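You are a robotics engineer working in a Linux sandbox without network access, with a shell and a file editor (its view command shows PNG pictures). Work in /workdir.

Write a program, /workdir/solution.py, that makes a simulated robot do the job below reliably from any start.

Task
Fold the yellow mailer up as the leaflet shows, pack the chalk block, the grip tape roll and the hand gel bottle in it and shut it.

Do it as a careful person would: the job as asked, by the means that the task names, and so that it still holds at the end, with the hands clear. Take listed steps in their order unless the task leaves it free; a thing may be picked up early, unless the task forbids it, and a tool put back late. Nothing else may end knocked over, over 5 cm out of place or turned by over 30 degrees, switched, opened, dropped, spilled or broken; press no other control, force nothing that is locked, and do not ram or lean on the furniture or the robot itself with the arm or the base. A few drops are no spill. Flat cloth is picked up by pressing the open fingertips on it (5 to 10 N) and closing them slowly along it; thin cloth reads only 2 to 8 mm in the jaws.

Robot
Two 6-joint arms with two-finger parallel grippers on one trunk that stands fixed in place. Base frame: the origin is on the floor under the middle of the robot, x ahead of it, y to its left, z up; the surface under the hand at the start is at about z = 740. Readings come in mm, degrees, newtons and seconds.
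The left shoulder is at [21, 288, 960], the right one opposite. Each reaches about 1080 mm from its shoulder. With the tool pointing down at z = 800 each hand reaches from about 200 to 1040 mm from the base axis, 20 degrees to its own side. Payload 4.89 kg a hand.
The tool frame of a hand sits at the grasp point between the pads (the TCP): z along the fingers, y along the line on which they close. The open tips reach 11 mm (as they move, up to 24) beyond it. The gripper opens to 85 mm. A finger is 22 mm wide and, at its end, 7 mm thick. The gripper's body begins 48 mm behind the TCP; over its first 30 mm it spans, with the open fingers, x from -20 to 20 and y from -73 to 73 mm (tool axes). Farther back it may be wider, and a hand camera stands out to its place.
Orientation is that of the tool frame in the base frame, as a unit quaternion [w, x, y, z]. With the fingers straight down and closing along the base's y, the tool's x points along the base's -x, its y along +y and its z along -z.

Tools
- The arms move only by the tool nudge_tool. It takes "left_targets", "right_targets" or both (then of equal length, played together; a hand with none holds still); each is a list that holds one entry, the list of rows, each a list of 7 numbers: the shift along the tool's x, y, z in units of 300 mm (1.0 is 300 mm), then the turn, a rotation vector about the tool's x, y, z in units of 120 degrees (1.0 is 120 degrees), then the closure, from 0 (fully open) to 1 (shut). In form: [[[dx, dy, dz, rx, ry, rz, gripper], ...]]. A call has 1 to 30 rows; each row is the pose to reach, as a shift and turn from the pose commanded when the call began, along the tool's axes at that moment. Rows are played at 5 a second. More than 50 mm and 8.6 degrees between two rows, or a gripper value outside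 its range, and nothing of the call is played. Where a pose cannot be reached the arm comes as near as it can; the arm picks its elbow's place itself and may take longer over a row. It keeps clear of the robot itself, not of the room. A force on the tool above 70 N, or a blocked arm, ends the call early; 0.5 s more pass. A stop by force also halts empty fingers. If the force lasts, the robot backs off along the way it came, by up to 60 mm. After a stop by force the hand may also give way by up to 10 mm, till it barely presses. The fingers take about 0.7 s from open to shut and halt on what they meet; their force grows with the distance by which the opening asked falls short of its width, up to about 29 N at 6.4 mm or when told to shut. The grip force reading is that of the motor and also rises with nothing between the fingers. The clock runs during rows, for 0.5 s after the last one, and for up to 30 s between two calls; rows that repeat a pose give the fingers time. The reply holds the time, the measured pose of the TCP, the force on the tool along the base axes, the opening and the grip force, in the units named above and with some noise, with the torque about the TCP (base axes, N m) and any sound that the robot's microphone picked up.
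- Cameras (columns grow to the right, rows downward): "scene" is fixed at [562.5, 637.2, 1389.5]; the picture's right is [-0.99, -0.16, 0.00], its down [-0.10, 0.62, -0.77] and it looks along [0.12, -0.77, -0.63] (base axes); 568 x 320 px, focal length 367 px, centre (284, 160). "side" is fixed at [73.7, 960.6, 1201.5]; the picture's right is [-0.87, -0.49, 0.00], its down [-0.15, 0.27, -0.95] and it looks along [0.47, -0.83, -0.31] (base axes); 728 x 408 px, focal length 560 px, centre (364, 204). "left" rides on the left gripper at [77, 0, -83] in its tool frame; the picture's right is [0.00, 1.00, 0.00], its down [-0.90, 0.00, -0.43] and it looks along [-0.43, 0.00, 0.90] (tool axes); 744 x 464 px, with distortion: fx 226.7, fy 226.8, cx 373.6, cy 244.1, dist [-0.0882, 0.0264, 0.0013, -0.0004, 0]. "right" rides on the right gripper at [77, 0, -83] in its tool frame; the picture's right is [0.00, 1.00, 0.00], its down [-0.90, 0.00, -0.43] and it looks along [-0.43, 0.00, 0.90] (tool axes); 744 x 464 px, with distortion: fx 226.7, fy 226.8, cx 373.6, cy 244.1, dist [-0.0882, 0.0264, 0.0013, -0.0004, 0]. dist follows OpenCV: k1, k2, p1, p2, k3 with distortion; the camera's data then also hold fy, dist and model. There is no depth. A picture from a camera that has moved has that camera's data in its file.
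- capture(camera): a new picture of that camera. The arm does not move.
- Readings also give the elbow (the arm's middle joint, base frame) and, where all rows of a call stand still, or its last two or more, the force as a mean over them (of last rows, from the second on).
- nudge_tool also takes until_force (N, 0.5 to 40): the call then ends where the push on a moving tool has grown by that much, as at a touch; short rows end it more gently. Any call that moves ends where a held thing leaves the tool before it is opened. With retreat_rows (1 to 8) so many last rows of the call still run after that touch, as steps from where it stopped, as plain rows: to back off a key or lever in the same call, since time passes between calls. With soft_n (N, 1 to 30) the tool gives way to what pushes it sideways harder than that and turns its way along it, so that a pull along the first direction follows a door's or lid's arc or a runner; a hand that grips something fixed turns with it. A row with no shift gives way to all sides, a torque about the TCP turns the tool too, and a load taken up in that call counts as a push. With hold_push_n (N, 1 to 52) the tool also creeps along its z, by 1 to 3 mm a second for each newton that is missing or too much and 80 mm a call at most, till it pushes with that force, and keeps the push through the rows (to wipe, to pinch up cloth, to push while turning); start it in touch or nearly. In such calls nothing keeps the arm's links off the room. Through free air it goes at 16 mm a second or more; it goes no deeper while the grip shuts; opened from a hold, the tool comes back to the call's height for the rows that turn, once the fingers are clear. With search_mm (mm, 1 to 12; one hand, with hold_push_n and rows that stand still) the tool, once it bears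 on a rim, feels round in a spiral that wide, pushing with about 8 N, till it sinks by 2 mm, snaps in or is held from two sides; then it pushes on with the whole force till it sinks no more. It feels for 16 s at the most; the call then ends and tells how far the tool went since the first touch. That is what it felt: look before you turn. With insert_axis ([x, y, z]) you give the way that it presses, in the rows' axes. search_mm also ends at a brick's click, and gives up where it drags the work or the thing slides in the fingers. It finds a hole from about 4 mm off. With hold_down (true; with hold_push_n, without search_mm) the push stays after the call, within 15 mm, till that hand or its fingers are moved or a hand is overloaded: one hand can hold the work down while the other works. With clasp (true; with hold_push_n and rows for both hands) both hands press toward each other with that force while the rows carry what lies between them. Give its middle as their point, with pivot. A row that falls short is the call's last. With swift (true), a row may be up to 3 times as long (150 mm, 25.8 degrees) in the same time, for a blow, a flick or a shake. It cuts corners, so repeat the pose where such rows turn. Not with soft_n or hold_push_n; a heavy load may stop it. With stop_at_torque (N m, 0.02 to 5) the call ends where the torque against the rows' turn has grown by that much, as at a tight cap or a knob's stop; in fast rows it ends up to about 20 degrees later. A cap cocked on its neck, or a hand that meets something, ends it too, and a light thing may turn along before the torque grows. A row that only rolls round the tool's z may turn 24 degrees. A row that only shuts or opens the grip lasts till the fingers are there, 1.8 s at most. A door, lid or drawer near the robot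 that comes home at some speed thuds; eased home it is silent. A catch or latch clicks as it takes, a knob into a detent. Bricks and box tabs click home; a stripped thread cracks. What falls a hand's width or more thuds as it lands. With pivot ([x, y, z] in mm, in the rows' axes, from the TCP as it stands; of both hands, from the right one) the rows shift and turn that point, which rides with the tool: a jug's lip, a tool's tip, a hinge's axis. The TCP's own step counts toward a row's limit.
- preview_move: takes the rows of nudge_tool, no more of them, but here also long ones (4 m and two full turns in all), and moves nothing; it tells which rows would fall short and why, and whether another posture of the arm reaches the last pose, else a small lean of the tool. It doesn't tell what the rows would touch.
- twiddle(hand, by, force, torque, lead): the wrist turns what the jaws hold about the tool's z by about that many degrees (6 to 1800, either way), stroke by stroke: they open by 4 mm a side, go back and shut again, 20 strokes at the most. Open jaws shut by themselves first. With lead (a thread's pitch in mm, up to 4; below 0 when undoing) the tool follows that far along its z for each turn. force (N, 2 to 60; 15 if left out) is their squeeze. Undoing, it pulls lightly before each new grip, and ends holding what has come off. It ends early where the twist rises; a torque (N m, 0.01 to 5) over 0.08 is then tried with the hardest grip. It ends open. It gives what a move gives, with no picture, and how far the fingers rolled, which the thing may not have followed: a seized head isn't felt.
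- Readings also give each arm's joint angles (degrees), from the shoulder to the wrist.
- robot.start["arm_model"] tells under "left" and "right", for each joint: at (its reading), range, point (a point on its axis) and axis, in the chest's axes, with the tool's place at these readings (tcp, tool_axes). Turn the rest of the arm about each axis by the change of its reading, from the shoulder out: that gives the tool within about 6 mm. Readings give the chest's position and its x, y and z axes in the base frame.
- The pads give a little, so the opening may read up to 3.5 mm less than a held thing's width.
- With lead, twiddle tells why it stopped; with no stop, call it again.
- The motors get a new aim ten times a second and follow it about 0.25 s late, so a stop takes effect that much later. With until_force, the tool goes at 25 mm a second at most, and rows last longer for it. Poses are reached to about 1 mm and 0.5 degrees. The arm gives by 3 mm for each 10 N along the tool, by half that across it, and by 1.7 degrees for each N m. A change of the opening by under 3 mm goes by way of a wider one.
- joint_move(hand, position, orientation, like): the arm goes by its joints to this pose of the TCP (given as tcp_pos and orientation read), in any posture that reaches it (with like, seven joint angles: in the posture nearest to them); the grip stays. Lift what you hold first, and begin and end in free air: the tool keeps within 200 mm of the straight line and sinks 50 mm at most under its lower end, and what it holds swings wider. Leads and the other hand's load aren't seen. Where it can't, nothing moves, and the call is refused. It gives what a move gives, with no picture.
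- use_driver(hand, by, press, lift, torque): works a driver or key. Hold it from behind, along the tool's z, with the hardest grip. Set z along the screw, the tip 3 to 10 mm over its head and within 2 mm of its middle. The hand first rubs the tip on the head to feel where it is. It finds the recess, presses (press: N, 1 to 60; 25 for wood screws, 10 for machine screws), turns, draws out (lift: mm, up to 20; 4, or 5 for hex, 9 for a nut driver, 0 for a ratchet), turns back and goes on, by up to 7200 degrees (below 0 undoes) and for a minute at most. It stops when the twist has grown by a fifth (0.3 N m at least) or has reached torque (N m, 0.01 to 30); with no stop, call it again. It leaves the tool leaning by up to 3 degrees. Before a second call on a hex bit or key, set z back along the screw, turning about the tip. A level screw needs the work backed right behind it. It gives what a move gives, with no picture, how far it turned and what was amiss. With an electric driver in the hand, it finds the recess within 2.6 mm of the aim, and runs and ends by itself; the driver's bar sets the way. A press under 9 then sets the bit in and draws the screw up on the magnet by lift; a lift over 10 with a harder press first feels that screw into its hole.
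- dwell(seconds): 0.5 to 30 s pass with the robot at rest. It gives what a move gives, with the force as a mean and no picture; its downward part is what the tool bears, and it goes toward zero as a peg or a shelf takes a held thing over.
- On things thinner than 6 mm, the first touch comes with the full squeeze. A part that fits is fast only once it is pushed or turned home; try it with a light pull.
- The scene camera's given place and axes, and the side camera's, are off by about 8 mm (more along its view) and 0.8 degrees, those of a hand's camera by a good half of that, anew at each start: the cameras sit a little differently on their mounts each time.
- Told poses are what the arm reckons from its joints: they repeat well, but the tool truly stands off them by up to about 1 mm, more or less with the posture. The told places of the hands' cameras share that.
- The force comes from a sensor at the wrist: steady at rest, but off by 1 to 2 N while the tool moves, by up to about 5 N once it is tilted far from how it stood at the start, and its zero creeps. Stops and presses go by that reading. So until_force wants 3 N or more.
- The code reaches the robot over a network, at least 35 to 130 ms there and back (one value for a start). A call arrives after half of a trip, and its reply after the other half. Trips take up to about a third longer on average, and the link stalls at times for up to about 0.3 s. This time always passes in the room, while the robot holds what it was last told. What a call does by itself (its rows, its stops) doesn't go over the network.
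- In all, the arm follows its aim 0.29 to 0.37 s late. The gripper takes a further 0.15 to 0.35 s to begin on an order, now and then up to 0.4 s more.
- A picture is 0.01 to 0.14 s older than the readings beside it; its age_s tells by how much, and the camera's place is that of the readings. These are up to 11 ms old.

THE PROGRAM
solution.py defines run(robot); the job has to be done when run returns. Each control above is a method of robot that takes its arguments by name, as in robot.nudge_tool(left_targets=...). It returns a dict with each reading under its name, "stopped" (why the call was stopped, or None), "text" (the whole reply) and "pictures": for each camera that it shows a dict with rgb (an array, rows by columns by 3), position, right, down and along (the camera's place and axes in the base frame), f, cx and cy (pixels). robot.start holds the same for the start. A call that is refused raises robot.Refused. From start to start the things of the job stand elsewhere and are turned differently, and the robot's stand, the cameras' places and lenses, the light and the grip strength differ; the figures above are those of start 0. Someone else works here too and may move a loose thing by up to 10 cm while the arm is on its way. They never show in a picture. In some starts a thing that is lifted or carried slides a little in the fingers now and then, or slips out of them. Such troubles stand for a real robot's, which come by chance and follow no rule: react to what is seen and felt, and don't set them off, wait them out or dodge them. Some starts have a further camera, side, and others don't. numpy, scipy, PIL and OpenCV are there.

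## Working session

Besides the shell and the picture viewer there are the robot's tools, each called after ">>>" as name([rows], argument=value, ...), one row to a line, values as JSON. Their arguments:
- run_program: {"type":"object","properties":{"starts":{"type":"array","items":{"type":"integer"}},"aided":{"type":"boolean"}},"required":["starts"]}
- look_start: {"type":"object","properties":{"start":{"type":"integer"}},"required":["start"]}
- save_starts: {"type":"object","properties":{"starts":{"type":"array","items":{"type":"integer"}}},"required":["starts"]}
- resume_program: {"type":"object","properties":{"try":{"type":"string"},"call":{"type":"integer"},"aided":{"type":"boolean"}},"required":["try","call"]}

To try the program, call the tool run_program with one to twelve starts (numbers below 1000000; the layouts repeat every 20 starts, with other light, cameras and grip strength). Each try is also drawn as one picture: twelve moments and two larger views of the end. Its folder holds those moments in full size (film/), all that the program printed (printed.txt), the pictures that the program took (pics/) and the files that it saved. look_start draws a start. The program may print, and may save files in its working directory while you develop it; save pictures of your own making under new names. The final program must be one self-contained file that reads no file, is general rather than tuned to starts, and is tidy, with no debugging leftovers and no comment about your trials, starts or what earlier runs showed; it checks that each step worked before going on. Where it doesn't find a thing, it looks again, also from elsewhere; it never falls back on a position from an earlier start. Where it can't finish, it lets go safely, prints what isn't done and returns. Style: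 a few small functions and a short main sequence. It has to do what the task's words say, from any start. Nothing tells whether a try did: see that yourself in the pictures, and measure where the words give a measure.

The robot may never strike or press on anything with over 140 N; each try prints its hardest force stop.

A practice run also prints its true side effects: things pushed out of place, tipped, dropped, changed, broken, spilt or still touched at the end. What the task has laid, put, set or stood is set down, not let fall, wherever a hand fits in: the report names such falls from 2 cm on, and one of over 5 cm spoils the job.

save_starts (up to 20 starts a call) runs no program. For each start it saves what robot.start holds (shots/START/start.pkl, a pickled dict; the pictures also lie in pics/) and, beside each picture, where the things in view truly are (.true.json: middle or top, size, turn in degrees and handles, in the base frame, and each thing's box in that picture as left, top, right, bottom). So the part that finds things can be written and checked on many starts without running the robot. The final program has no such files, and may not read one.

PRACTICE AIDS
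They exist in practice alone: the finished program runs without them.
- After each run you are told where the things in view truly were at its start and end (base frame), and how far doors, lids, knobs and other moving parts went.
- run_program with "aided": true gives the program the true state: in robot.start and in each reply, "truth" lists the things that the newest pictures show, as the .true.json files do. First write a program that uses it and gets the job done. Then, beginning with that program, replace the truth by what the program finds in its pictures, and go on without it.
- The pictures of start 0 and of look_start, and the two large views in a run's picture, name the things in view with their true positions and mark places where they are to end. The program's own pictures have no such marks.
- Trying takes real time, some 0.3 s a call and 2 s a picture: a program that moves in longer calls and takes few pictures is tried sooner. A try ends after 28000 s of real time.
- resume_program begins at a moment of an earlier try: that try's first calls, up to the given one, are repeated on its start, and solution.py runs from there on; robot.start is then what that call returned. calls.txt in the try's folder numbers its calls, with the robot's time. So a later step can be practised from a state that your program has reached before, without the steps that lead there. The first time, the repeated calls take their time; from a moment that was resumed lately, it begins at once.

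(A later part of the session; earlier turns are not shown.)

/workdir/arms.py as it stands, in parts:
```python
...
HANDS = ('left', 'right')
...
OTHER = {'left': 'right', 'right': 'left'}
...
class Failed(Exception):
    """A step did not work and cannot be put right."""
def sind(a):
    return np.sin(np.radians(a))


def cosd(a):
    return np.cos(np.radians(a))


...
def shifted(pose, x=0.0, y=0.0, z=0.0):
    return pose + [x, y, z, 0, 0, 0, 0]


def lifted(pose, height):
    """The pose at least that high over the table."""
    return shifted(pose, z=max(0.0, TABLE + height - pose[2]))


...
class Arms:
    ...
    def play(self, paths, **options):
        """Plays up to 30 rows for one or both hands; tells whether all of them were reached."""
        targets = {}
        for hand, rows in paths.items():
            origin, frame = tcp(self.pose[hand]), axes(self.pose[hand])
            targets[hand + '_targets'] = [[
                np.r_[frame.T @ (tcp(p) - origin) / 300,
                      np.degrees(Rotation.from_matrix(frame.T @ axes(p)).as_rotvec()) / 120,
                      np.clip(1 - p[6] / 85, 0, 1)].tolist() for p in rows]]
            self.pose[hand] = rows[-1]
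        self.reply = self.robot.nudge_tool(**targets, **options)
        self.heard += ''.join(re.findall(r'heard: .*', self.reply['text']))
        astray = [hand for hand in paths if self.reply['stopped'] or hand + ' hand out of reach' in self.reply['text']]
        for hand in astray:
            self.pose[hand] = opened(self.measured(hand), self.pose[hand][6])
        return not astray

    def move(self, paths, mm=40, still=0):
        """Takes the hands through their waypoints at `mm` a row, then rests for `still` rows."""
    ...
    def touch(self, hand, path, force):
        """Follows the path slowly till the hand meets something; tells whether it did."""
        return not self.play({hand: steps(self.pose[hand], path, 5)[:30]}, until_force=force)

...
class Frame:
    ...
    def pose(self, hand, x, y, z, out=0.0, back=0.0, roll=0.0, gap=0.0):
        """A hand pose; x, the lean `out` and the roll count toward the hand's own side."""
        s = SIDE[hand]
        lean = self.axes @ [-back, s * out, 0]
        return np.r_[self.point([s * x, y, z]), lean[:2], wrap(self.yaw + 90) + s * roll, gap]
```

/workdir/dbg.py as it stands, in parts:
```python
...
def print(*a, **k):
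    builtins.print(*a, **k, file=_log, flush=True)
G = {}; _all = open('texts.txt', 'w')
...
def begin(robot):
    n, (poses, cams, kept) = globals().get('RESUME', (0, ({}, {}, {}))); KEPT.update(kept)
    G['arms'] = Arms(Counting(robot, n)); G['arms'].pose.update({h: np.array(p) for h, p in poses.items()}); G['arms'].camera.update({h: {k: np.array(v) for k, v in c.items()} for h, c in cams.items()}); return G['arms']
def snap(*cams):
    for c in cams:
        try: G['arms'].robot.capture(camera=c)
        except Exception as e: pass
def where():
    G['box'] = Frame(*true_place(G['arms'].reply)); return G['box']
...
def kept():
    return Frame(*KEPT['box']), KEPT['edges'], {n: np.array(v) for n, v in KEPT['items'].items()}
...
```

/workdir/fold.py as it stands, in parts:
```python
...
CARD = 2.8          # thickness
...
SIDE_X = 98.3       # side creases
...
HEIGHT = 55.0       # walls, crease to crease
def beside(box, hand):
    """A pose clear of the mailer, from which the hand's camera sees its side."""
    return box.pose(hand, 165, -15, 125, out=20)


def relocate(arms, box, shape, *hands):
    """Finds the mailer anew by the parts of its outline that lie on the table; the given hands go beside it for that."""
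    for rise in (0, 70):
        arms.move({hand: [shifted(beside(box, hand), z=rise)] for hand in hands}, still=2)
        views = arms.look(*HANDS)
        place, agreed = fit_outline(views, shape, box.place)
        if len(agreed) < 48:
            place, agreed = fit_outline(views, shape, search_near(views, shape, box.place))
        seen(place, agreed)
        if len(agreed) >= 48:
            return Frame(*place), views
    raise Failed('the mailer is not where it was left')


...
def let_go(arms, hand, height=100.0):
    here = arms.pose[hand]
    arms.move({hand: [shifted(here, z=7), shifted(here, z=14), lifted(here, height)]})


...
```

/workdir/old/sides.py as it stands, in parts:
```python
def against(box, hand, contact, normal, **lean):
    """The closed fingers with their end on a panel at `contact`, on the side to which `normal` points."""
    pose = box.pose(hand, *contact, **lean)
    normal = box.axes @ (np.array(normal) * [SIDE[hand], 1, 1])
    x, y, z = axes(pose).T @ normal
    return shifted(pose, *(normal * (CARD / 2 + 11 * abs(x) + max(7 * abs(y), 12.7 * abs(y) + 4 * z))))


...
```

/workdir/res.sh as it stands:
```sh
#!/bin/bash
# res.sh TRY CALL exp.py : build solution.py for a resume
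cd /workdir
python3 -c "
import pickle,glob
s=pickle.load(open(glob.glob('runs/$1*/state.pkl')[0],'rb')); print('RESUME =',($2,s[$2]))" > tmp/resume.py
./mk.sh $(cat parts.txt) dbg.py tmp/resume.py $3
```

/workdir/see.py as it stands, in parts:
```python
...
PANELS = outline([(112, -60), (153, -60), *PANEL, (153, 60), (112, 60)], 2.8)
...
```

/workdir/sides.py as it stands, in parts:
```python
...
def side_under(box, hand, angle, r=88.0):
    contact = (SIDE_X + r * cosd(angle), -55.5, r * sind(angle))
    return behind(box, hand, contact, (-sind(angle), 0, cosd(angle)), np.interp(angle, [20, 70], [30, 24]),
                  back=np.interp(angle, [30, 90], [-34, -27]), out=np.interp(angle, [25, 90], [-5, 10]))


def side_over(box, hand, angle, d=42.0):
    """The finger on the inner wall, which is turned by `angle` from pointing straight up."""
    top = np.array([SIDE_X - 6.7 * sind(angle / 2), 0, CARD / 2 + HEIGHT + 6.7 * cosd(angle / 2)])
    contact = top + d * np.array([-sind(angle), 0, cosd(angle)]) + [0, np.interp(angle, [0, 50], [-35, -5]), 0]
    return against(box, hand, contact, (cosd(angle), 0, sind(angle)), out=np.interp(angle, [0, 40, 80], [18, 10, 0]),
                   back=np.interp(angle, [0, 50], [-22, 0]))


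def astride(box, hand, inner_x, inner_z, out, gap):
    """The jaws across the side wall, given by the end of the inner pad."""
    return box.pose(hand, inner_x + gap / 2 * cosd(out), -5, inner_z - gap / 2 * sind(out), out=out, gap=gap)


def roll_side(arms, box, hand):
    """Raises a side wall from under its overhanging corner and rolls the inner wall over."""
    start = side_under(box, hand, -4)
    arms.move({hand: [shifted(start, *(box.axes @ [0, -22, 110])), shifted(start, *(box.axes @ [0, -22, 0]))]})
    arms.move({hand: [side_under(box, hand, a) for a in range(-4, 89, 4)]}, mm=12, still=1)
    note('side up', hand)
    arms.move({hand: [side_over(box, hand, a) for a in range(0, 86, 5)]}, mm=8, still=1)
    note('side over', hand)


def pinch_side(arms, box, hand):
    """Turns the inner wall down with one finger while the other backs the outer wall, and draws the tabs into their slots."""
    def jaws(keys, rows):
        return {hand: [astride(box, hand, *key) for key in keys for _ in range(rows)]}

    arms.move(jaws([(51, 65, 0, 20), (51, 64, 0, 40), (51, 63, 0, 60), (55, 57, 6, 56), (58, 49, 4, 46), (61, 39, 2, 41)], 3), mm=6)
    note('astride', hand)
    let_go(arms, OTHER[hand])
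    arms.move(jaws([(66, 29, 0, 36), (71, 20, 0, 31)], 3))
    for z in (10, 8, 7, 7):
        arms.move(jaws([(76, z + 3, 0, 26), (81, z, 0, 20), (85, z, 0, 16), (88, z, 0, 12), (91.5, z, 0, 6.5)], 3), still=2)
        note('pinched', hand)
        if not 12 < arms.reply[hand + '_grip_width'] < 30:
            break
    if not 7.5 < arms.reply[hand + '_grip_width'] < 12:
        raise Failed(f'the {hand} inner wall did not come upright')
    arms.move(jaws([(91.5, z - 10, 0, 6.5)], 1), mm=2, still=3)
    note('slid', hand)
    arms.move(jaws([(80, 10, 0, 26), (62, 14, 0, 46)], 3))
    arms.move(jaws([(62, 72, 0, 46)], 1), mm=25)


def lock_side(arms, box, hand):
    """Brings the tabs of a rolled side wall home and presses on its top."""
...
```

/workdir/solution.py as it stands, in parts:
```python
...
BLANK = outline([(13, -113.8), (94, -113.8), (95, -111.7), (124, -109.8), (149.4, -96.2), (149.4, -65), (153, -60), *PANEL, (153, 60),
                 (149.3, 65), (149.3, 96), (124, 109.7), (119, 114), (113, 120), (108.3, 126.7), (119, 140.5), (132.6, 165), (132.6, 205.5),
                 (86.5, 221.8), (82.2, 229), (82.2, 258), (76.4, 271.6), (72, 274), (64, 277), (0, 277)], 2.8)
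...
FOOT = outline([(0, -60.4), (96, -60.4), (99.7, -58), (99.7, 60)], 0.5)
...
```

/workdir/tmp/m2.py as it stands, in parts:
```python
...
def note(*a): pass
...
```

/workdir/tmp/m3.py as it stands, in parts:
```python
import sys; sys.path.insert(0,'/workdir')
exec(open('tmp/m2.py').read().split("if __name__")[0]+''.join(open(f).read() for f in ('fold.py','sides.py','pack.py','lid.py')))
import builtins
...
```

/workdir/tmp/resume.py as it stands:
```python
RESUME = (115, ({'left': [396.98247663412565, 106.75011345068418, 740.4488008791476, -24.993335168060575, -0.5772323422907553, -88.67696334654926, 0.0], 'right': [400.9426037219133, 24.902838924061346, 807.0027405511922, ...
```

```bash
cd /workdir && cp sides.py tmp/sides_044.py && python3 - <<'E'
s=open('sides.py').read()
a=s.index('def side_over'); b=s.index('def astride')
s=s[:a]+'''def side_over(box, hand, angle, gap=0.0):
    """The inner finger on the inner wall, which is turned by `angle` from pointing straight up."""
    top = np.array([SIDE_X - 6.7 * sind(angle / 2), np.interp(angle, [0, 50], [-35, -5]), CARD / 2 + HEIGHT + 6.7 * cosd(angle / 2)])
    contact = top + np.interp(angle, [30, 80], [42, 32]) * np.array([-sind(angle), 0, cosd(angle)])
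    out = np.interp(angle, [0, 40, 60], [18, 10, 15])
    return against(box, hand, contact + gap / 2 * np.array([cosd(out), 0, -sind(out)]), (cosd(angle), 0, sind(angle)),
                   out=out, back=np.interp(angle, [0, 50], [-22, 0]), gap=gap)


'''+s[b:]
a=s.index('def roll_side'); b=s.index("    let_go(arms, OTHER[hand])\n    arms.move(jaws([(66")
s=s[:a]+'''def roll_side(arms, box, hand):
    """Raises a side wall from under its overhanging corner and rolls the inner wall over, till both are between the fingers."""
    start, front = side_under(box, hand, -4), box.axes @ [0, -22, 0]
    for _ in range(3):
        arms.move({hand: [shifted(start, *front + [0, 0, 110]), shifted(start, *front)]})
        arms.move({hand: [side_under(box, hand, a) for a in range(-4, 89, 4)]}, mm=12, still=1)
        note('side up', hand)
        arms.move({hand: [side_over(box, hand, a) for a in range(0, 51, 5)]}, mm=8)
        note('side 50', hand)
        arms.move({hand: [side_over(box, hand, 50, gap) for gap in (12, 24, 36, 48) for _ in range(3)]}, still=2)
        note('side open', hand)
        arms.move({hand: [side_over(box, hand, a, 48) for a in range(55, 81, 5)] + [astride(box, hand, 60, 62, 12, 46)]}, mm=6)
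        note('side over', hand)
        if not arms.touch(hand, [astride(box, hand, 58, 49, 4, 46), astride(box, hand, 61, 39, 2, 41)], 10):
            return
        note('side blocked', hand)
        arms.move({hand: [lifted(arms.pose[hand], 130), beside(box, hand)]})
    raise Failed(f'the {hand} wall could not be rolled over')


def pinch_side(arms, box, hand):
    """Turns the inner wall down with one finger while the other backs the outer wall, and draws the tabs into their slots."""
    def jaws(keys, rows):
        return {hand: [astride(box, hand, *key) for key in keys for _ in range(rows)]}

    note('astride', hand)
'''+s[b:]
open('sides.py','w').write(s)
E
grep -n "seen\|held\|dragged" runs/044_start56/log.txt | tail -4 | cut -c1-120;  grep -n "seen\|held\|dragged" runs/044_start33/log.txt | tail -4 | cut -c1-120; sed -n 132,146p runs/044_start56/calls.txt | cut -c1-100
cat > e15.py <<'E'
def run(robot):
    arms = begin(robot); box, edges, items = kept(); G['box'] = box
    try:
        roll_side(arms, box, 'left')
        lock_side(arms, box, 'left')
    except Failed as e:
        print('failed', e)
    note('end', 'left'); snap('left', 'right')
E
```

```text
44:#129 seen [456.8  86.2 -86.9] 84 [-1.2 -0.8  0.1]
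45:#131 dragged t299 | r [190 -19  30] d[ 0.6 -0.1  0. ] F[-0.  -0.4  0. ] g10 | bwall=86 fwall=86 lid=1 rbear=90 rfear=
46:#135 held t310 | r [125 -15   8] d[0.1 1.3 6.2] F[-1.5  2.2 16.6] g0 | bwall=86 fwall=86 lbear=82 lfear=83 lid=1 rbea
47:#138 seen [454.6  -9.2 -90. ] 48 [-0.4 -0.2  0. ]
52:#141 held t317 | r [ 23 -10   8] d[-0.4  2.   7. ] F[ 0.8 -0.2 16.4] g0 | bwall=86 fwall=86 lfear=82 lid=1 rbear=90 r
53:#144 seen [557.4  80.2 -89.6] 67 [-0.6 -0.8  0.4]
57:   #150: stopped in row 6 (left hand): the held thing left the tool; the commanded pose is now the measured one
63:   #158: stopped in row 5 (left hand): the held thing left the tool; the commanded pose is now the measured one
132 302.1 s nudge_tool
133 306.4 s nudge_tool
134 308.6 s nudge_tool
135 309.9 s nudge_tool
136 311.6 s nudge_tool
137 311.7 s capture
138 311.8 s capture
139 314.3 s nudge_tool
140 320.2 s nudge_tool
141 325.8 s nudge_tool
142 331.3 s nudge_tool
143 333.9 s nudge_tool
144 335.8 s nudge_tool
145 335.9 s capture
146 336.0 s capture
```

```bash
cd /workdir && grep -n "^#14[2-7]" -A12 runs/044_start33/texts.txt | grep -v "^--" | grep -i -E "^[0-9]+.#|left_(tcp|joint|elbow)|short|reach|row" | cut -c1-220 | head -40; grep -h " seen" runs/044_start*/log.txt | awk '{for(i=1;i<=NF;i++) if($i ~ /\]$/){print $(i+1); break}}' | sort -n | head -12 | tr '\n' ' '; ls runs/044_start56/pics | grep -E "13[78]"; grep -n " l \[" runs/044_start33/log.txt | cut -c1-110
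```

```text
2230:#142 nudge_tool t: 318.2
2231-left_tcp_pos: [543.3, 254.7, 893.3]
2238-left_joint angles: [-6.3, 9.8, 0.0, 121.0, 129.0, 69.9, -6.4]
2239-left_elbow: [131.9, 420.9, 1379.1]
2252:#143 capture taken
2253:#144 capture taken
2254:#145 nudge_tool t: 320.9
2255-left_tcp_pos: [472.8, 262.9, 726.1]
2261-left_joint angles: [8.7, 46.9, 0.0, 146.9, 227.4, 99.9, 6.5]
2262-left_elbow: [365.9, 366.0, 1250.0]
2274:#146 nudge_tool t: 326.8
2275-left_tcp_pos: [503.4, 193.4, 831.7]
2281-left_joint angles: [9.1, 18.6, 0.0, 141.4, 189.0, 85.3, 10.8]
2282-left_elbow: [193.1, 391.8, 1363.0]
2294:#147 nudge_tool t: 332.3
2295-left_tcp_pos: [554.0, 132.1, 837.5]
2301-left_joint angles: [16.7, 23.6, 0.0, 110.1, 134.3, 90.0, 17.3]
2302-left_elbow: [221.1, 363.9, 1349.0]
0 0 0 0 0 0 0 0 0 0 0 0 138_left.json
138_left.png
13:#35 under t46 | r [ 45 -97 -10] d[-0.4 -0.4  0.7] F[ 1.3 -1.8  2.3] g0 | l [-67 240  36] d[0.3 0.4 0.1] F[ 
15:#41 85 t65 | r [40 16  6] d[-0.6  2.1 10.9] F[ 2.  -2.  25.4] g0 | l [-60  82 172] d[-0.1 -0.1  0.5] F[-0.5
17:#51 back 154 t94 | r [145   2   4] d[-0.5  2.7 10.9] F[-0.   0.1 24.3] g0 | l [-1 23 31] d[-0.9  3.1  7.4] 
18:#52 back more t96 | r [145   2   4] d[-0.5  2.7 11. ] F[-0.   0.1 24.4] g0 | l [-1 21 29] d[-0.8  1.7  7.5]
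22:#67 held t134 | l [-45  16   5] d[ 0.2  2.4 10. ] F[ 2.   0.6 23.7] g0 | bwall=88 lbear=-16 lid=1 rlwing=-1
23:#69 front 150 t144 | r [ 55 -27  23] d[-0.  -2.7  7.7] F[  3.9 -12.6  14.3] g0 | l [-46  17   6] d[-0.4  3.
24:#71 front released t161 | r [ 111 -111   91] d[ 0.7 -0.7  0.6] F[ 0.1 -1.6 -2. ] g0 | l [-46  17   6] d[-0.
32:#94 ear t208 | l [-68 -25  16] d[ 0.2  0.5 -0.1] F[ 0.  -0.1 -0.4] g0 | bwall=83 fwall=85 lbear=-15 lfear=1
33:#97 ear t219 | l [-68  27  17] d[-0.4  0.4  0.4] F[ 0.4 -2.2  0.6] g0 | bwall=83 fwall=84 lbear=146 lfear=8
36:#107 held t236 | l [-30  -5   7] d[0.1 1.7 6.1] F[ 0.6 -1.5 14.2] g0 | bwall=83 fwall=84 lbear=82 lfear=82 
54:#146 side up t327 | l [-110  -42   71] d[-0.1  1.6  5.8] F[-1.9 -0.5 -0.6] g0 | bwall=86 fwall=86 lfear=90 
55:#147 side over t332 | l [-52  -3  74] d[0.2 2.2 6.7] F[0.9 0.6 1.9] g0 | bwall=86 fwall=86 lfear=90 liwall=
56:#148 astride t338 | l [-84  -3  55] d[-2.8  1.9 16.4] F[-6.7 -5.5 24.3] g44 | fwall=86 lbear=90 lfear=90 li
58:#152 pinched t347 | l [-92  -4  15] d[2.3 0.7 5.4] F[ 5.5 -0.6 13. ] g21 | bwall=86 fwall=86 lbear=82 lfear
59:#153 pinched t351 | l [-93  -4  13] d[2.1 0.8 4.6] F[ 4.8  0.6 12.6] g18 | bwall=86 fwall=86 lbear=82 lfear
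60:#154 pinched t356 | l [-95  -5   7] d[-0.2 -0.3 -0. ] F[-0.2 -0.3  1.2] g4 | bwall=86 fwall=86 lbear=82 lfe
62:#154 failed t356 | l [-95  -5   7] d[-0.2 -0.3 -0. ] F[-0.2 -0.3  1.2] g4 | r [ 30  -6 100] d[ 0.2  0.4 -0.
```

```bash
cd /workdir && python3 - <<'E'
s=open('arms.py').read()
s=s.replace("astray = [hand for hand in paths if self.reply['stopped']","astray = [hand for hand in HANDS if self.reply['stopped']")
open('arms.py','w').write(s)
E
grep -h "stopped" runs/044_start*/log.txt | sed 's/#[0-9]*//; s/row [0-9]*//' | sort | uniq -c; grep -h -B1 -A1 "stopped" runs/044_start{10,47,49,51,55,59}/log.txt | cut -c1-60; ./res.sh 044_start56 138 e15.py
```

```text
      1    : stopped in  (left hand): the force on the tool passed its limit at 70 N (the readings are from after the stop); the commanded pose is now the measured one
      7    : stopped in  (left hand): the held thing left the tool; the commanded pose is now the measured one
     18    : stopped in  (right hand): the force on the tool changed by as much as was asked; the commanded pose now lies on the row's line, as far along as the tool got
      3    : stopped in  (right hand): the held thing left the tool; the commanded pose is now the measured one
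      1 Not done: the mailer is not folded, not packed, not shut; stopped in  (left hand): the force on the tool passed its limit at 70 N (the readings are from after the stop); the commanded pose is now the measured one.
#121 astride t273 | r [81 -4 39] d[-0.1  0.7  0.9] F[-0.1  0
   #124: stopped in row 5 (right hand): the held thing left 
#125 pinched t283 | r [94 -5 12] d[-0.5  0.2  1.7] F[-0.2 -0
--
#173 over t400 | r [-28  -2  85] d[-0.5  0.3  0.2] F[ 0.8  0
   #175: stopped in row 7 (right hand): the force on the too
#175 down t403 | r [-29   7   9] d[0. 0. 0.] F[0.3 0.6 0.3] 
--
#190 over t432 | r [15 -3 85] d[ 0.6 -0.6  0.3] F[ 0.5  0.1 
   #192: stopped in row 7 (right hand): the force on the too
#192 down t435 | r [15  7  6] d[0. 0. 0.] F[ 0.1 -0.2  0.3] 
--
#207 over t465 | r [ 49 -13  84] d[ 0.  -0.6 -0.6] F[ 0.4  0
   #209: stopped in row 7 (right hand): the force on the too
#209 down t468 | r [49 -3  7] d[0. 0. 0.] F[-0.3  0.1  0.7] 
--
#253 (75, 18) t578 | l [ 25 -37  76] d[ 0.4 -0.5  3.2] F[ 1.
   #254: stopped in row 3 (left hand): the held thing left t
#255 (80, 6) t580 | l [ 26 -39  71] d[0.5 1.  1.2] F[-1.5 -1
--
#175 over t403 | r [-29  -2  86] d[-0.5 -0.3  1.1] F[ 0.  -0
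   #177: stopped in row 7 (right hand): the force on the too
#177 down t407 | r [-28   8   8] d[0. 0. 0.] F[-0.   0.5  1.
--
#192 over t435 | r [14 -2 85] d[ 0.1 -0.1 -0. ] F[ 0.2  0.1 
   #194: stopped in row 7 (right hand): the force on the too
#194 down t438 | r [14  6  6] d[0. 0. 0.] F[0.1 0.2 0.9] g50
--
#209 over t469 | r [ 49 -12  84] d[ 0.1  0.1 -0.7] F[ 0.3  0
   #211: stopped in row 7 (right hand): the force on the too
#211 down t472 | r [49 -3  6] d[0. 0. 0.] F[0.2 0.2 1. ] g49
--
   #166: heard: thud
   #166: stopped in row 11 (right hand): the held thing left
#170 seen [619.1  42.3 -90. ] 98 [1.1 2.3 0. ]
--
#184 over t412 | r [-29   0  86] d[-0.8  2.4  0.9] F[ 1.  -1
   #186: stopped in row 7 (right hand): the force on the too
#186 down t415 | r [-29   9   9] d[0. 0. 0.] F[-0.2 -0.2  0.
--
#201 over t445 | r [13 -2 85] d[-0.7  0.2  0. ] F[ 0.8 -0.1 
   #203: stopped in row 7 (right hand): the force on the too
#203 down t448 | r [14  8  8] d[0. 0. 0.] F[ 0.2 -0.7  0.1] 
--
#218 over t478 | r [ 49 -13  85] d[ 0.  -1.  -0.4] F[ 0.7 -0
   #220: stopped in row 7 (right hand): the force on the too
#220 down t481 | r [49 -3  5] d[0. 0. 0.] F[ 0.1 -0.4 -0.4] 
--
#264 (75, 18) t591 | l [ 26 -37  74] d[0.5 0.2 1.2] F[ 1.9 -
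   #265: stopped in row 4 (left hand): the held thing left t
#266 (80, 6) t593 | l [ 26 -38  71] d[0.5 1.3 1.1] F[2.3 0.8
--
#165 over t381 | r [-28  -3  86] d[-0.2 -0.5  0.6] F[ 0.5  0
   #167: stopped in row 7 (right hand): the force on the too
#167 down t384 | r [-28   8   8] d[0. 0. 0.] F[-0.3  0.1  0.
--
#182 over t413 | r [14 -2 85] d[ 0.3 -0.4  0.5] F[ 0.6 -0.2 
   #184: stopped in row 7 (right hand): the force on the too
#184 down t416 | r [14  7  7] d[0. 0. 0.] F[-0.   0.3  0.7] 
--
#199 over t445 | r [ 49 -13  84] d[-0.  -0.9 -0.5] F[0.5 0. 
   #201: stopped in row 7 (right hand): the force on the too
#201 down t448 | r [49 -3  6] d[0. 0. 0.] F[ 0.1 -0.4  0.9] 
--
#136 side over t330 | l [-51  -5  68] d[0.9 0.2 1. ] F[0.8 0
   #137: stopped in row 24 (left hand): the held thing left 
#138 astride t337 | l [-81  -5  38] d[ 0.3  0.4 -0. ] F[-0.3
--
#163 over t391 | r [-28   0  91] d[0.4 1.9 6.5] F[-0.2 -0.1 
   #165: stopped in row 7 (right hand): the force on the too
#165 down t395 | r [-27   9  12] d[0. 0. 0.] F[-0.6  0.1  0.
--
#180 over t427 | r [14 -3 85] d[-0.1 -0.5  0.1] F[ 0.5  0.3 
   #182: stopped in row 7 (right hand): the force on the too
#182 down t431 | r [14  7  7] d[0. 0. 0.] F[-0.1  0.3  1. ] 
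--
#197 over t462 | r [ 49 -12  85] d[-0.4 -0.4 -0.3] F[1.1 0.1
   #199: stopped in row 7 (right hand): the force on the too
#199 down t465 | r [49 -3  7] d[0. 0. 0.] F[-0.2  0.8  1.1] 
--
#137 side over t321 | l [-52  -6  68] d[ 0.1 -0.5  1. ] F[0.
   #138: stopped in row 24 (left hand): the held thing left 
#139 astride t327 | l [-81  -5  39] d[0.3 0.  0.5] F[ 0.2 -0
--
#164 over t380 | r [-28  -1  92] d[-0.2  0.9  7.1] F[-0.   0
   #166: stopped in row 7 (right hand): the force on the too
#166 down t384 | r [-28   9  15] d[0. 0. 0.] F[0.6 0.4 0.6] 
--
#189 over t428 | r [14 -3 85] d[-0.  -1.2  0.1] F[ 0.   0.  
   #191: stopped in row 7 (right hand): the force on the too
#191 down t431 | r [15  6  7] d[0. 0. 0.] F[0.  1.  0.5] g50
--
#206 over t461 | r [ 48 -12  85] d[-0.7 -0.3  0.3] F[0.3 0.2
   #208: stopped in row 7 (right hand): the force on the too
#208 down t464 | r [49 -4  7] d[0. 0. 0.] F[-0.5  0.9 -0.1] 
--
#252 (75, 18) t572 | l [ 25 -37  73] d[-0.1 -0.  -0. ] F[ 0.
   #253: stopped in row 3 (left hand): the held thing left t
#254 (80, 6) t574 | l [ 25 -39  71] d[-0.2  0.9  0.4] F[-0.7
```

>>> resume_program(try="044_start56", call=138, aided=true)

```text
start 56: the program ran to its end; ended at 314 s after 3 calls; force stops 0; side effects: kit box is still touched; kit box front is still touched; picture: runs/045_start56/film.png
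truly, at the start (base frame, mm): yellow mailer middle [622.0, 41.0, 741.0], turned -72.0 degrees; chalk block middle [578.0, -194.0, 755.0], turned -34.0 degrees; yellow mailer inside top [625.0, 42.0, 743.0], turned -72.0 degrees; grip tape roll middle [786.0, -278.0, 752.0], turned -42.0 degrees; hand gel bottle middle [683.0, -254.0, 751.0], turned 128.0 degrees; vinyl hand weight middle [594.0, -440.0, 764.0], turned 0.0 degrees; vinyl hand weight middle [682.0, -440.0, 761.0], turned 0.0 degrees; vinyl hand weight middle [506.0, -440.0, 761.0], turned 0.0 degrees; vinyl hand weight middle [770.0, -440.0, 764.0], turned 0.0 degrees; thumb nut middle [638.0, -554.0, 749.0], turned -90.0 degrees; thumb nut middle [550.0, -554.0, 749.0], turned -90.0 degrees; yellow mailer left wall top middle [574.0, 190.0, 741.0], turned to 0.0 degrees (shut 90.0, open 0.0); yellow mailer left front ear middle [504.0, 130.0, 741.0], turned to -0.0 degrees (shut 90.0, open 0.0); yellow mailer left outer wall middle [584.0, 161.0, 741.0], turned to -0.0 degrees (shut 90.0, open 0.0); yellow mailer left inner wall middle [565.0, 219.0, 741.0], turned to 0.0 degrees (shut 90.0, open 0.0); yellow mailer right inner wall middle [678.0, -137.0, 741.0], turned to 0.0 degrees (shut 90.0, open 0.0)
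truly, at the end (base frame, mm): yellow mailer middle [455.0, -9.0, 742.0], turned -90.0 degrees; chalk block middle [578.0, -194.0, 755.0], turned -34.0 degrees; yellow mailer inside top [459.0, -9.0, 743.0], turned -90.0 degrees; grip tape roll middle [786.0, -278.0, 752.0], turned -42.0 degrees; hand gel bottle middle [683.0, -254.0, 751.0], turned 128.0 degrees; yellow mailer right inner wall middle [455.0, -101.0, 770.0], turned to 94.4 degrees (shut 90.0, open 0.0); yellow mailer right outer wall middle [455.0, -108.0, 769.0], turned to 89.5 degrees (shut 90.0, open 0.0); yellow mailer right front ear middle [420.0, -104.0, 769.0], turned to 89.5 degrees (shut 90.0, open 0.0); yellow mailer right wall top middle [455.0, -104.0, 797.0], turned to 84.8 degrees (shut 90.0, open 0.0); yellow mailer front wall middle [394.0, -9.0, 768.0], turned to 85.9 degrees (shut 90.0, open 0.0); yellow mailer right back ear middle [490.0, -104.0, 770.0], turned to 89.5 degrees (shut 90.0, open 0.0); yellow mailer back wall middle [516.0, -9.0, 770.0], turned to 85.9 degrees (shut 90.0, open 0.0); yellow mailer lid middle [521.0, -9.0, 855.0], turned to 0.7 degrees (shut 90.0, open 0.0); yellow mailer right lid wing middle [520.0, -116.0, 856.0], turned to 0.3 degrees (shut 90.0, open 0.0); yellow mailer left front ear middle [420.0, 89.0, 769.0], turned to 82.5 degrees (shut 90.0, open 0.0); yellow mailer left back ear middle [490.0, 89.0, 770.0], turned to 81.9 degrees (shut 90.0, open 0.0)
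truly, parts that move: yellow mailer left wall top turns from 90 (shut) to 0 (open) degrees: 0 at the start, 0 to 0 on the way, -0 at the end; yellow mailer left front ear turns from 90 (shut) to 0 (open) degrees: -0 at the start, -28.1 to 147.1 on the way, 82.5 at the end; yellow mailer left outer wall turns from 90 (shut) to 0 (open) degrees: -0 at the start, -0 to 0.1 on the way, 0 at the end; yellow mailer left inner wall turns from 90 (shut) to 0 (open) degrees: 0 at the start, 0 to 0 on the way, -0 at the end; yellow mailer right inner wall turns from 90 (shut) to 0 (open) degrees: 0 at the start, 0 to 110.4 on the way, 94.4 at the end; yellow mailer right outer wall turns from 90 (shut) to 0 (open) degrees: -0 at the start, -0.2 to 90.4 on the way, 89.5 at the end; yellow mailer left back ear turns from 90 (shut) to 0 (open) degrees: 0 at the start, -27.8 to 145.9 on the way, 81.9 at the end; yellow mailer right wall top turns from 90 (shut) to 0 (open) degrees: 0 at the start, 0 to 96.8 on the way, 84.8 at the end
```

```bash
cd /workdir && cat runs/045_start56/log.txt | cut -c1-300; cat runs/045_start56/printed.txt; head -30 runs/045_start56/texts.txt | cut -c1-200
```

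```text
   #139: left hand out of reach, approached as far as the arm can: row 6 (row 6: the arm would meet the robot's body; short by 22.0 mm and 7.0 degrees)
failed a pose is out of reach
#139 end t314 | l [-167  -63   80] d[0. 0. 0.] F[0.9 1.1 0.2] g0 | bwall=86 fwall=86 lbear=82 lfear=82 lid=1 rbear=90 rfear=90 riwall=94 rowall=90 rwtop=85 [455.0, -9.0, 742.0] -90.0
#139 nudge_tool t: 313.7
left_tcp_pos: [374.0, 248.7, 841.0]
left_orientation: [0.247, -0.022, 0.969, 0.017]
left_wrist_force: [1.1, -0.8, 0.2]
left_ft_torque: [0.13, 0.12, 0.04]
left_grip_width: 0.0
left_grasp_force: 29.7
left_joint angles: [12.7, 4.7, 0.0, 159.0, 191.2, 98.5, 13.2]
left_elbow: [93.0, 404.8, 1384.0]
left hand out of reach, approached as far as the arm can: row 6 (row 6: the arm would meet the robot's body; short by 22.0 mm and 7.0 degrees)
right_tcp_pos: [444.7, -49.4, 768.9]
right_orientation: [-0.203, 0.689, -0.688, -0.102]
right_wrist_force: [2.5, 1.9, 15.9]
right_ft_torque: [-0.31, 0.18, 0.0]
right_grip_width: 0.0
right_grasp_force: 30.2
right_joint angles: [19.8, 29.3, 0.0, 133.2, 179.4, 69.6, -67.2]
right_elbow: [252.8, -343.1, 1331.0]
left joints allow a turn about the tool's z of: [180.0, -160.0]
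chest position: [-0.2, 0.0, 960.0]
chest axes: [[1.0, 0.0, 0.0002], [0.0, 1.0, 0.0], [-0.0002, 0.0, 1.0]]
#140 capture taken
#141 capture taken
```

```bash
cd /workdir && python3 - <<'E'
s=open('arms.py').read()
s=s.replace("""        astray = [hand for hand in HANDS if self.reply['stopped'] or hand + ' hand out of reach' in self.reply['text']]
""","""        halted = HANDS if 'the measured one' in self.reply['text'] else paths if self.reply['stopped'] else ()
        astray = [hand for hand in HANDS if hand in halted or hand + ' hand out of reach' in self.reply['text']]
""")
open('arms.py','w').write(s)
s=open('e15.py').read()
s=s.replace("    try:\n","    box, _ = relocate(arms, where(), PANELS[:, PANELS[0, :, 0] < 0], 'left')\n    try:\n")
open('e15.py','w').write(s)
E
./res.sh 044_start56 136 e15.py
```

```text
(no output)
```

>>> resume_program(try="044_start56", call=138, aided=true)

```text
start 56: the program ran to its end; ended at 357 s after 23 calls; force stops 0; side effects: none; picture: runs/046_start56/film.png
truly, at the start (base frame, mm): yellow mailer middle [622.0, 41.0, 741.0], turned -72.0 degrees; chalk block middle [578.0, -194.0, 755.0], turned -34.0 degrees; yellow mailer inside top [625.0, 42.0, 743.0], turned -72.0 degrees; grip tape roll middle [786.0, -278.0, 752.0], turned -42.0 degrees; hand gel bottle middle [683.0, -254.0, 751.0], turned 128.0 degrees; vinyl hand weight middle [594.0, -440.0, 764.0], turned 0.0 degrees; vinyl hand weight middle [682.0, -440.0, 761.0], turned 0.0 degrees; vinyl hand weight middle [506.0, -440.0, 761.0], turned 0.0 degrees; vinyl hand weight middle [770.0, -440.0, 764.0], turned 0.0 degrees; thumb nut middle [638.0, -554.0, 749.0], turned -90.0 degrees; thumb nut middle [550.0, -554.0, 749.0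], turned -90.0 degrees; yellow mailer left wall top middle [574.0, 190.0, 741.0], turned to 0.0 degrees (shut 90.0, open 0.0); yellow mailer left front ear middle [504.0, 130.0, 741.0], turned to -0.0 degrees (shut 90.0, open 0.0); yellow mailer left outer wall middle [584.0, 161.0, 741.0], turned to -0.0 degrees (shut 90.0, open 0.0); yellow mailer left inner wall middle [565.0, 219.0, 741.0], turned to 0.0 degrees (shut 90.0, open 0.0); yellow mailer right inner wall middle [678.0, -137.0, 741.0], turned to 0.0 degrees (shut 90.0, open 0.0)
truly, at the end (base frame, mm): yellow mailer middle [459.0, -12.0, 741.0], turned -90.0 degrees; chalk block middle [578.0, -194.0, 755.0], turned -34.0 degrees; yellow mailer inside top [463.0, -12.0, 743.0], turned -90.0 degrees; grip tape roll middle [786.0, -278.0, 752.0], turned -42.0 degrees; hand gel bottle middle [683.0, -254.0, 751.0], turned 128.0 degrees; yellow mailer left wall top middle [459.0, 84.0, 797.0], turned to 87.3 degrees (shut 90.0, open 0.0); yellow mailer left inner wall middle [459.0, 80.0, 770.0], turned to 91.9 degrees (shut 90.0, open 0.0); yellow mailer left outer wall middle [459.0, 87.0, 769.0], turned to 89.5 degrees (shut 90.0, open 0.0); yellow mailer left front ear middle [424.0, 84.0, 770.0], turned to 89.5 degrees (shut 90.0, open 0.0); yellow mailer left lid wing middle [526.0, 95.0, 855.0], turned to -0.0 degrees (shut 90.0, open 0.0); yellow mailer left back ear middle [494.0, 83.0, 770.0], turned to 89.5 degrees (shut 90.0, open 0.0); yellow mailer right wall top middle [459.0, -107.0, 797.0], turned to 84.8 degrees (shut 90.0, open 0.0); yellow mailer lid middle [526.0, -12.0, 854.0], turned to 0.5 degrees (shut 90.0, open 0.0); yellow mailer right inner wall middle [459.0, -103.0, 770.0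], turned to 94.4 degrees (shut 90.0, open 0.0); yellow mailer right lid wing middle [525.0, -119.0, 855.0], turned to 0.3 degrees (shut 90.0, open 0.0); yellow mailer front wall middle [398.0, -12.0, 769.0], turned to 85.8 degrees (shut 90.0, open 0.0)
truly, parts that move: yellow mailer left wall top turns from 90 (shut) to 0 (open) degrees: 0 at the start, 0 to 98.1 on the way, 87.3 at the end; yellow mailer left front ear turns from 90 (shut) to 0 (open) degrees: -0 at the start, -0 to 90.1 on the way, 89.5 at the end; yellow mailer left outer wall turns from 90 (shut) to 0 (open) degrees: -0 at the start, -0 to 90.5 on the way, 89.5 at the end; yellow mailer left inner wall turns from 90 (shut) to 0 (open) degrees: 0 at the start, 0 to 103.4 on the way, 91.9 at the end; yellow mailer right inner wall turns from 90 (shut) to 0 (open) degrees: 0 at the start, 0 to 94.4 on the way, 94.4 at the end; yellow mailer right outer wall turns from 90 (shut) to 0 (open) degrees: 89.5 at the start, 89.5 to 89.5 on the way, 89.5 at the end; yellow mailer right front ear turns from 90 (shut) to 0 (open) degrees: 89.5 at the start, 89.5 to 89.5 on the way, 89.5 at the end; yellow mailer right wall top turns from 90 (shut) to 0 (open) degrees: 84.8 at the start, 84.8 to 84.8 on the way, 84.8 at the end
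```

```bash
cd /workdir && cat runs/046_start56/log.txt | cut -c1-250; cat runs/046_start56/printed.txt
```

```text
#139 seen [454.7  -9.6 -90. ] 46 [-0.3 -0.6  0. ]
#142 seen [454.8  -9.4 -89.9] 59 [-0.2 -0.4  0.1]
#144 side up t324 | l [-110  -44   65] d[-0.1 -0.1 -0.3] F[-0.8  1.5  0.1] g0 | bwall=86 fwall=85 lbear=90 lfear=90 liwall=3 lowall=90 lwtop=4 rbear=90 riwall=94 rowall=90 rwtop=85 [457.0, -10.0, 742.0] -91.0
#145 side 50 t327 | l [-69  -5  91] d[-0.1 -0.1  0.9] F[-1.9 -0.6  1.9] g0 | bwall=86 fwall=85 lfear=90 liwall=13 lowall=90 lwtop=32 rbear=90 riwall=94 rowall=90 rwtop=85 [457.0, -10.0, 741.0] -91.0
#146 side open t331 | l [-93  -5  86] d[-0.   0.3  0.7] F[-0.6  0.7  2.1] g48 | bwall=86 fwall=85 lfear=90 liwall=11 lowall=90 lwtop=35 rbear=90 riwall=94 rowall=90 rwtop=85 [457.0, -10.0, 741.0] -91.0
#147 side over t334 | l [-82  -5  57] d[ 1.  -0.3  0.2] F[0.  0.  2.5] g46 | bwall=86 fwall=85 lbear=89 lfear=89 liwall=11 lowall=89 lwtop=75 rbear=90 riwall=94 rowall=90 rwtop=85 [457.0, -10.0, 741.0] -92.0
#148 astride t336 | l [-81  -5  39] d[ 0.6 -0.1  1.2] F[2.7 0.3 2.5] g42 | bwall=86 fwall=85 lbear=90 lfear=90 liwall=20 lowall=90 lwtop=97 rbear=90 riwall=94 rowall=90 rwtop=85 [457.0, -10.0, 741.0] -92.0
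#151 pinched t345 | l [-93  -5  11] d[1.5 0.4 1.4] F[ 1.5 -0.2  5. ] g9 | fwall=86 lbear=90 lfear=90 liwall=103 lowall=90 lwtop=77 riwall=94 rwtop=85 [459.0, -12.0, 742.0] -90.0
   #152: heard: click, click
#152 slid t347 | l [-93  -5  11] d[ 1.5  0.5 10.9] F[-0.9 -5.4 28.7] g9 | fwall=86 lbear=90 lfear=90 liwall=100 lowall=90 lwtop=80 riwall=94 rowall=90 rwtop=85 [459.0, -12.0, 742.0] -90.0
#156 pressed t355 | l [-94  10  57] d[1.3 0.2 8.4] F[-1.1 -4.3 21.4] g0 | fwall=86 lbear=90 lfear=90 liwall=92 lowall=90 lwtop=87 riwall=94 rwtop=85 [459.0, -12.0, 741.0] -90.0
#157 end t357 | l [-95  -5  75] d[ 0.5  0.3 -0. ] F[ 0.4  0.3 -0.5] g0 | fwall=86 lbear=90 lfear=90 liwall=92 lowall=90 lwtop=87 riwall=94 rwtop=85 [459.0, -12.0, 741.0] -90.0
```

```bash
cd /workdir && ls runs/046_start56/pics | head -20; python3 -c "
import solution as s; print(len(s.PANELS[0]), len(s.FOOT[0]), len(s.BLANK[0]))"; for s in 10 47 49 51 55 59 33 56; do grep " seen" runs/044_start$s/log.txt | sed -E 's/.*seen \[[^]]*\] ([0-9]+).*/\1/' | tr '\n' ' '; echo; done; ./sheet 'runs/046_start56/pics/*left.png' 2 744
```

```text
170_right.json
170_right.png
172_left.json
172_left.png
173_right.json
173_right.png
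175_left.json
175_left.png
176_right.json
176_right.png
194_left.json
194_left.png
195_right.json
195_right.png
134 106 322
0 0 0 227 220 109 225 88 216 89 85 102 59 133 109 106 78 127 77 126 
0 0 0 226 205 129 203 79 187 86 82 96 58 134 89 83 81 127 77 125 
0 0 218 210 116 215 76 197 70 78 98 45 65 138 98 100 93 77 127 77 126 
0 0 222 213 115 219 84 205 77 72 113 54 136 119 118 79 129 77 126 
0 0 213 219 102 220 78 217 99 96 105 59 134 87 85 93 130 78 126 
0 0 217 216 121 213 84 197 84 90 106 49 133 99 78 108 79 131 77 128 
0 0 0 203 214 125 226 80 201 93 93 115 67 
0 0 198 205 105 208 81 193 84 84 84 48 
```

View /workdir/tmp/sheet.png

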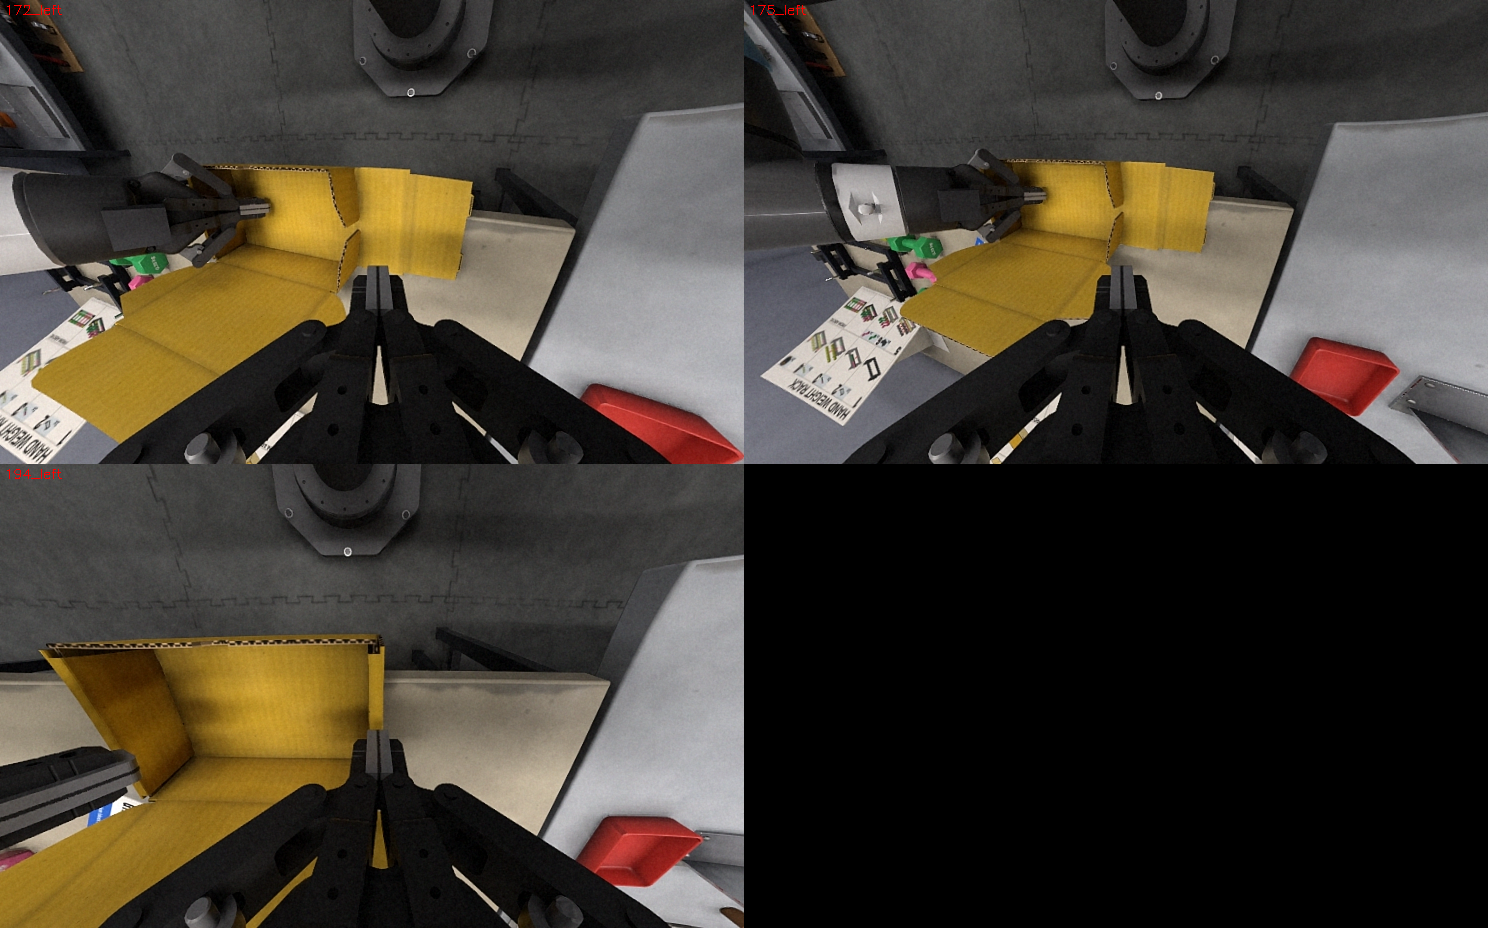

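```bash
cd /workdir && python3 - <<'E'
s=open('fold.py').read()
s=s.replace("    for rise in (0, 70):\n","    for rise, enough in ((0, 48), (70, 48), (35, 40)):\n").replace("if len(agreed) < 48:","if len(agreed) < enough:").replace("if len(agreed) >= 48:","if len(agreed) >= enough:")
open('fold.py','w').write(s)
E
cat > e16.py <<'E'
def run(robot):
    arms = begin(robot); box, edges, items = kept(); G['box'] = box; hand = 'left'
    try:
        arms.move({hand: [lifted(arms.pose[hand], 130), beside(box, hand)]})
        note('released', hand); snap('left')
        roll_side(arms, box, 'left')
        lock_side(arms, box, 'left')
    except Failed as e:
        print('failed', e)
    note('end', 'left'); snap('left', 'right')
E
./res.sh 044_start56 142 e16.py
```

```text
(no output)
```

>>> resume_program(try="044_start56", call=142, aided=true)

```text
start 56: the program ran to its end; ended at 363 s after 13 calls; force stops 0; side effects: kit box left front ear is still touched; picture: runs/047_start56/film.png
truly, at the start (base frame, mm): yellow mailer middle [622.0, 41.0, 741.0], turned -72.0 degrees; chalk block middle [578.0, -194.0, 755.0], turned -34.0 degrees; yellow mailer inside top [625.0, 42.0, 743.0], turned -72.0 degrees; grip tape roll middle [786.0, -278.0, 752.0], turned -42.0 degrees; hand gel bottle middle [683.0, -254.0, 751.0], turned 128.0 degrees; vinyl hand weight middle [594.0, -440.0, 764.0], turned 0.0 degrees; vinyl hand weight middle [682.0, -440.0, 761.0], turned 0.0 degrees; vinyl hand weight middle [506.0, -440.0, 761.0], turned 0.0 degrees; vinyl hand weight middle [770.0, -440.0, 764.0], turned 0.0 degrees; thumb nut middle [638.0, -554.0, 749.0], turned -90.0 degrees; thumb nut middle [550.0, -554.0, 749.0], turned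 -90.0 degrees; yellow mailer left wall top middle [574.0, 190.0, 741.0], turned to 0.0 degrees (shut 90.0, open 0.0); yellow mailer left front ear middle [504.0, 130.0, 741.0], turned to -0.0 degrees (shut 90.0, open 0.0); yellow mailer left outer wall middle [584.0, 161.0, 741.0], turned to -0.0 degrees (shut 90.0, open 0.0); yellow mailer left inner wall middle [565.0, 219.0, 741.0], turned to 0.0 degrees (shut 90.0, open 0.0); yellow mailer right inner wall middle [678.0, -137.0, 741.0], turned to 0.0 degrees (shut 90.0, open 0.0)
truly, at the end (base frame, mm): yellow mailer middle [460.0, -10.0, 741.0], turned -89.0 degrees; chalk block middle [578.0, -194.0, 755.0], turned -34.0 degrees; yellow mailer inside top [464.0, -10.0, 743.0], turned -89.0 degrees; grip tape roll middle [786.0, -278.0, 752.0], turned -42.0 degrees; hand gel bottle middle [683.0, -254.0, 751.0], turned 128.0 degrees; yellow mailer left front ear middle [423.0, 85.0, 770.0], turned to 88.0 degrees (shut 90.0, open 0.0); yellow mailer left outer wall middle [457.0, 115.0, 749.0], turned to 15.6 degrees (shut 90.0, open 0.0); yellow mailer left back ear middle [493.0, 89.0, 769.0], turned to 82.4 degrees (shut 90.0, open 0.0); yellow mailer left wall top middle [457.0, 142.0, 760.0], turned to 60.4 degrees (shut 90.0, open 0.0); yellow mailer left inner wall middle [457.0, 149.0, 789.0], turned to 0.6 degrees (shut 90.0, open 0.0); yellow mailer right wall top middle [461.0, -105.0, 797.0], turned to 84.8 degrees (shut 90.0, open 0.0); yellow mailer lid middle [526.0, -9.0, 854.0], turned to 0.7 degrees (shut 90.0, open 0.0); yellow mailer right inner wall middle [461.0, -101.0, 770.0], turned to 94.4 degrees (shut 90.0, open 0.0); yellow mailer right lid wing middle [528.0, -116.0, 855.0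], turned to 0.3 degrees (shut 90.0, open 0.0); yellow mailer right front ear middle [426.0, -106.0, 770.0], turned to 89.5 degrees (shut 90.0, open 0.0); yellow mailer front wall middle [398.0, -11.0, 769.0], turned to 85.1 degrees (shut 90.0, open 0.0)
truly, parts that move: yellow mailer left wall top turns from 90 (shut) to 0 (open) degrees: 0 at the start, 0 to 113 on the way, 60.4 at the end; yellow mailer left front ear turns from 90 (shut) to 0 (open) degrees: -0 at the start, -0 to 92.5 on the way, 88 at the end; yellow mailer left outer wall turns from 90 (shut) to 0 (open) degrees: -0 at the start, -0 to 90.4 on the way, 15.6 at the end; yellow mailer left inner wall turns from 90 (shut) to 0 (open) degrees: 0 at the start, -3.3 to 12.5 on the way, 0.6 at the end; yellow mailer right inner wall turns from 90 (shut) to 0 (open) degrees: 0 at the start, 0 to 94.4 on the way, 94.4 at the end; yellow mailer right outer wall turns from 90 (shut) to 0 (open) degrees: 89.5 at the start, 89.5 to 89.5 on the way, 89.5 at the end; yellow mailer right front ear turns from 90 (shut) to 0 (open) degrees: 89.5 at the start, 89.5 to 89.5 on the way, 89.5 at the end; yellow mailer right wall top turns from 90 (shut) to 0 (open) degrees: 84.8 at the start, 84.8 to 84.8 on the way, 84.8 at the end
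```

```bash
cd /workdir && cat runs/047_start56/log.txt | cut -c1-250; cat runs/047_start56/printed.txt
```

```text
#143 released t333 | l [-164  -15  125] d[ 0.9 -0.3  0.1] F[0.2 0.7 0.6] g0 | bwall=86 fwall=85 liwall=2 lwtop=59 lid=1 rbear=90 rfear=90 riwall=94 rowall=90 rwtop=85 [457.0, -10.0, 741.0] -91.0
#146 side up t342 | l [-109  -44   66] d[ 0.4 -0.3  0.7] F[-0.  -0.2  2. ] g0 | bwall=86 fwall=85 lbear=88 lfear=87 liwall=2 lowall=75 lwtop=65 rbear=90 riwall=94 rowall=90 rwtop=85 [456.0, -10.0, 741.0] -92.0
#147 side 50 t346 | l [-69  -5  90] d[ 0.   0.3 -0. ] F[-0.2  0.1  0.5] g0 | bwall=86 fwall=85 lbear=83 lfear=83 liwall=2 lwtop=59 rbear=90 riwall=94 rowall=90 rwtop=85 [456.0, -10.0, 741.0] -92.0
#148 side open t349 | l [-92  -5  85] d[ 0.5 -0.  -0.1] F[0.6 0.5 0.4] g48 | bwall=86 fwall=85 lbear=82 lfear=83 lwtop=54 rbear=90 riwall=94 rowall=90 rwtop=85 [456.0, -10.0, 741.0] -92.0
#149 side over t352 | l [-82  -5  57] d[0.1 0.2 0. ] F[0.3 1.  1.6] g46 | bwall=86 fwall=85 lbear=82 lfear=83 liwall=2 lowall=31 lwtop=71 rbear=90 riwall=94 rowall=90 rwtop=85 [456.0, -10.0, 741.0] -92.0
#150 astride t355 | l [-81  -5  38] d[0.4 0.2 0.2] F[0.4 0.7 1.7] g41 | bwall=86 fwall=85 lbear=82 lfear=85 liwall=4 lowall=24 lwtop=87 rbear=90 riwall=94 rowall=90 rwtop=85 [456.0, -10.0, 741.0] -92.0
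#153 pinched t363 | l [-95  -4   9] d[-0.1  0.6 -0.7] F[ 0.6  0.1 -0.1] g6 | fwall=85 lbear=82 lfear=88 lowall=16 lwtop=60 lid=1 riwall=94 rowall=90 rwtop=85 [460.0, -10.0, 741.0] -89.0
failed the left inner wall did not come upright
#153 end t363 | l [-95  -4   9] d[-0.1  0.6 -0.7] F[ 0.6  0.1 -0.1] g6 | fwall=85 lbear=82 lfear=88 lowall=16 lwtop=60 lid=1 riwall=94 rowall=90 rwtop=85 [460.0, -10.0, 741.0] -89.0
```

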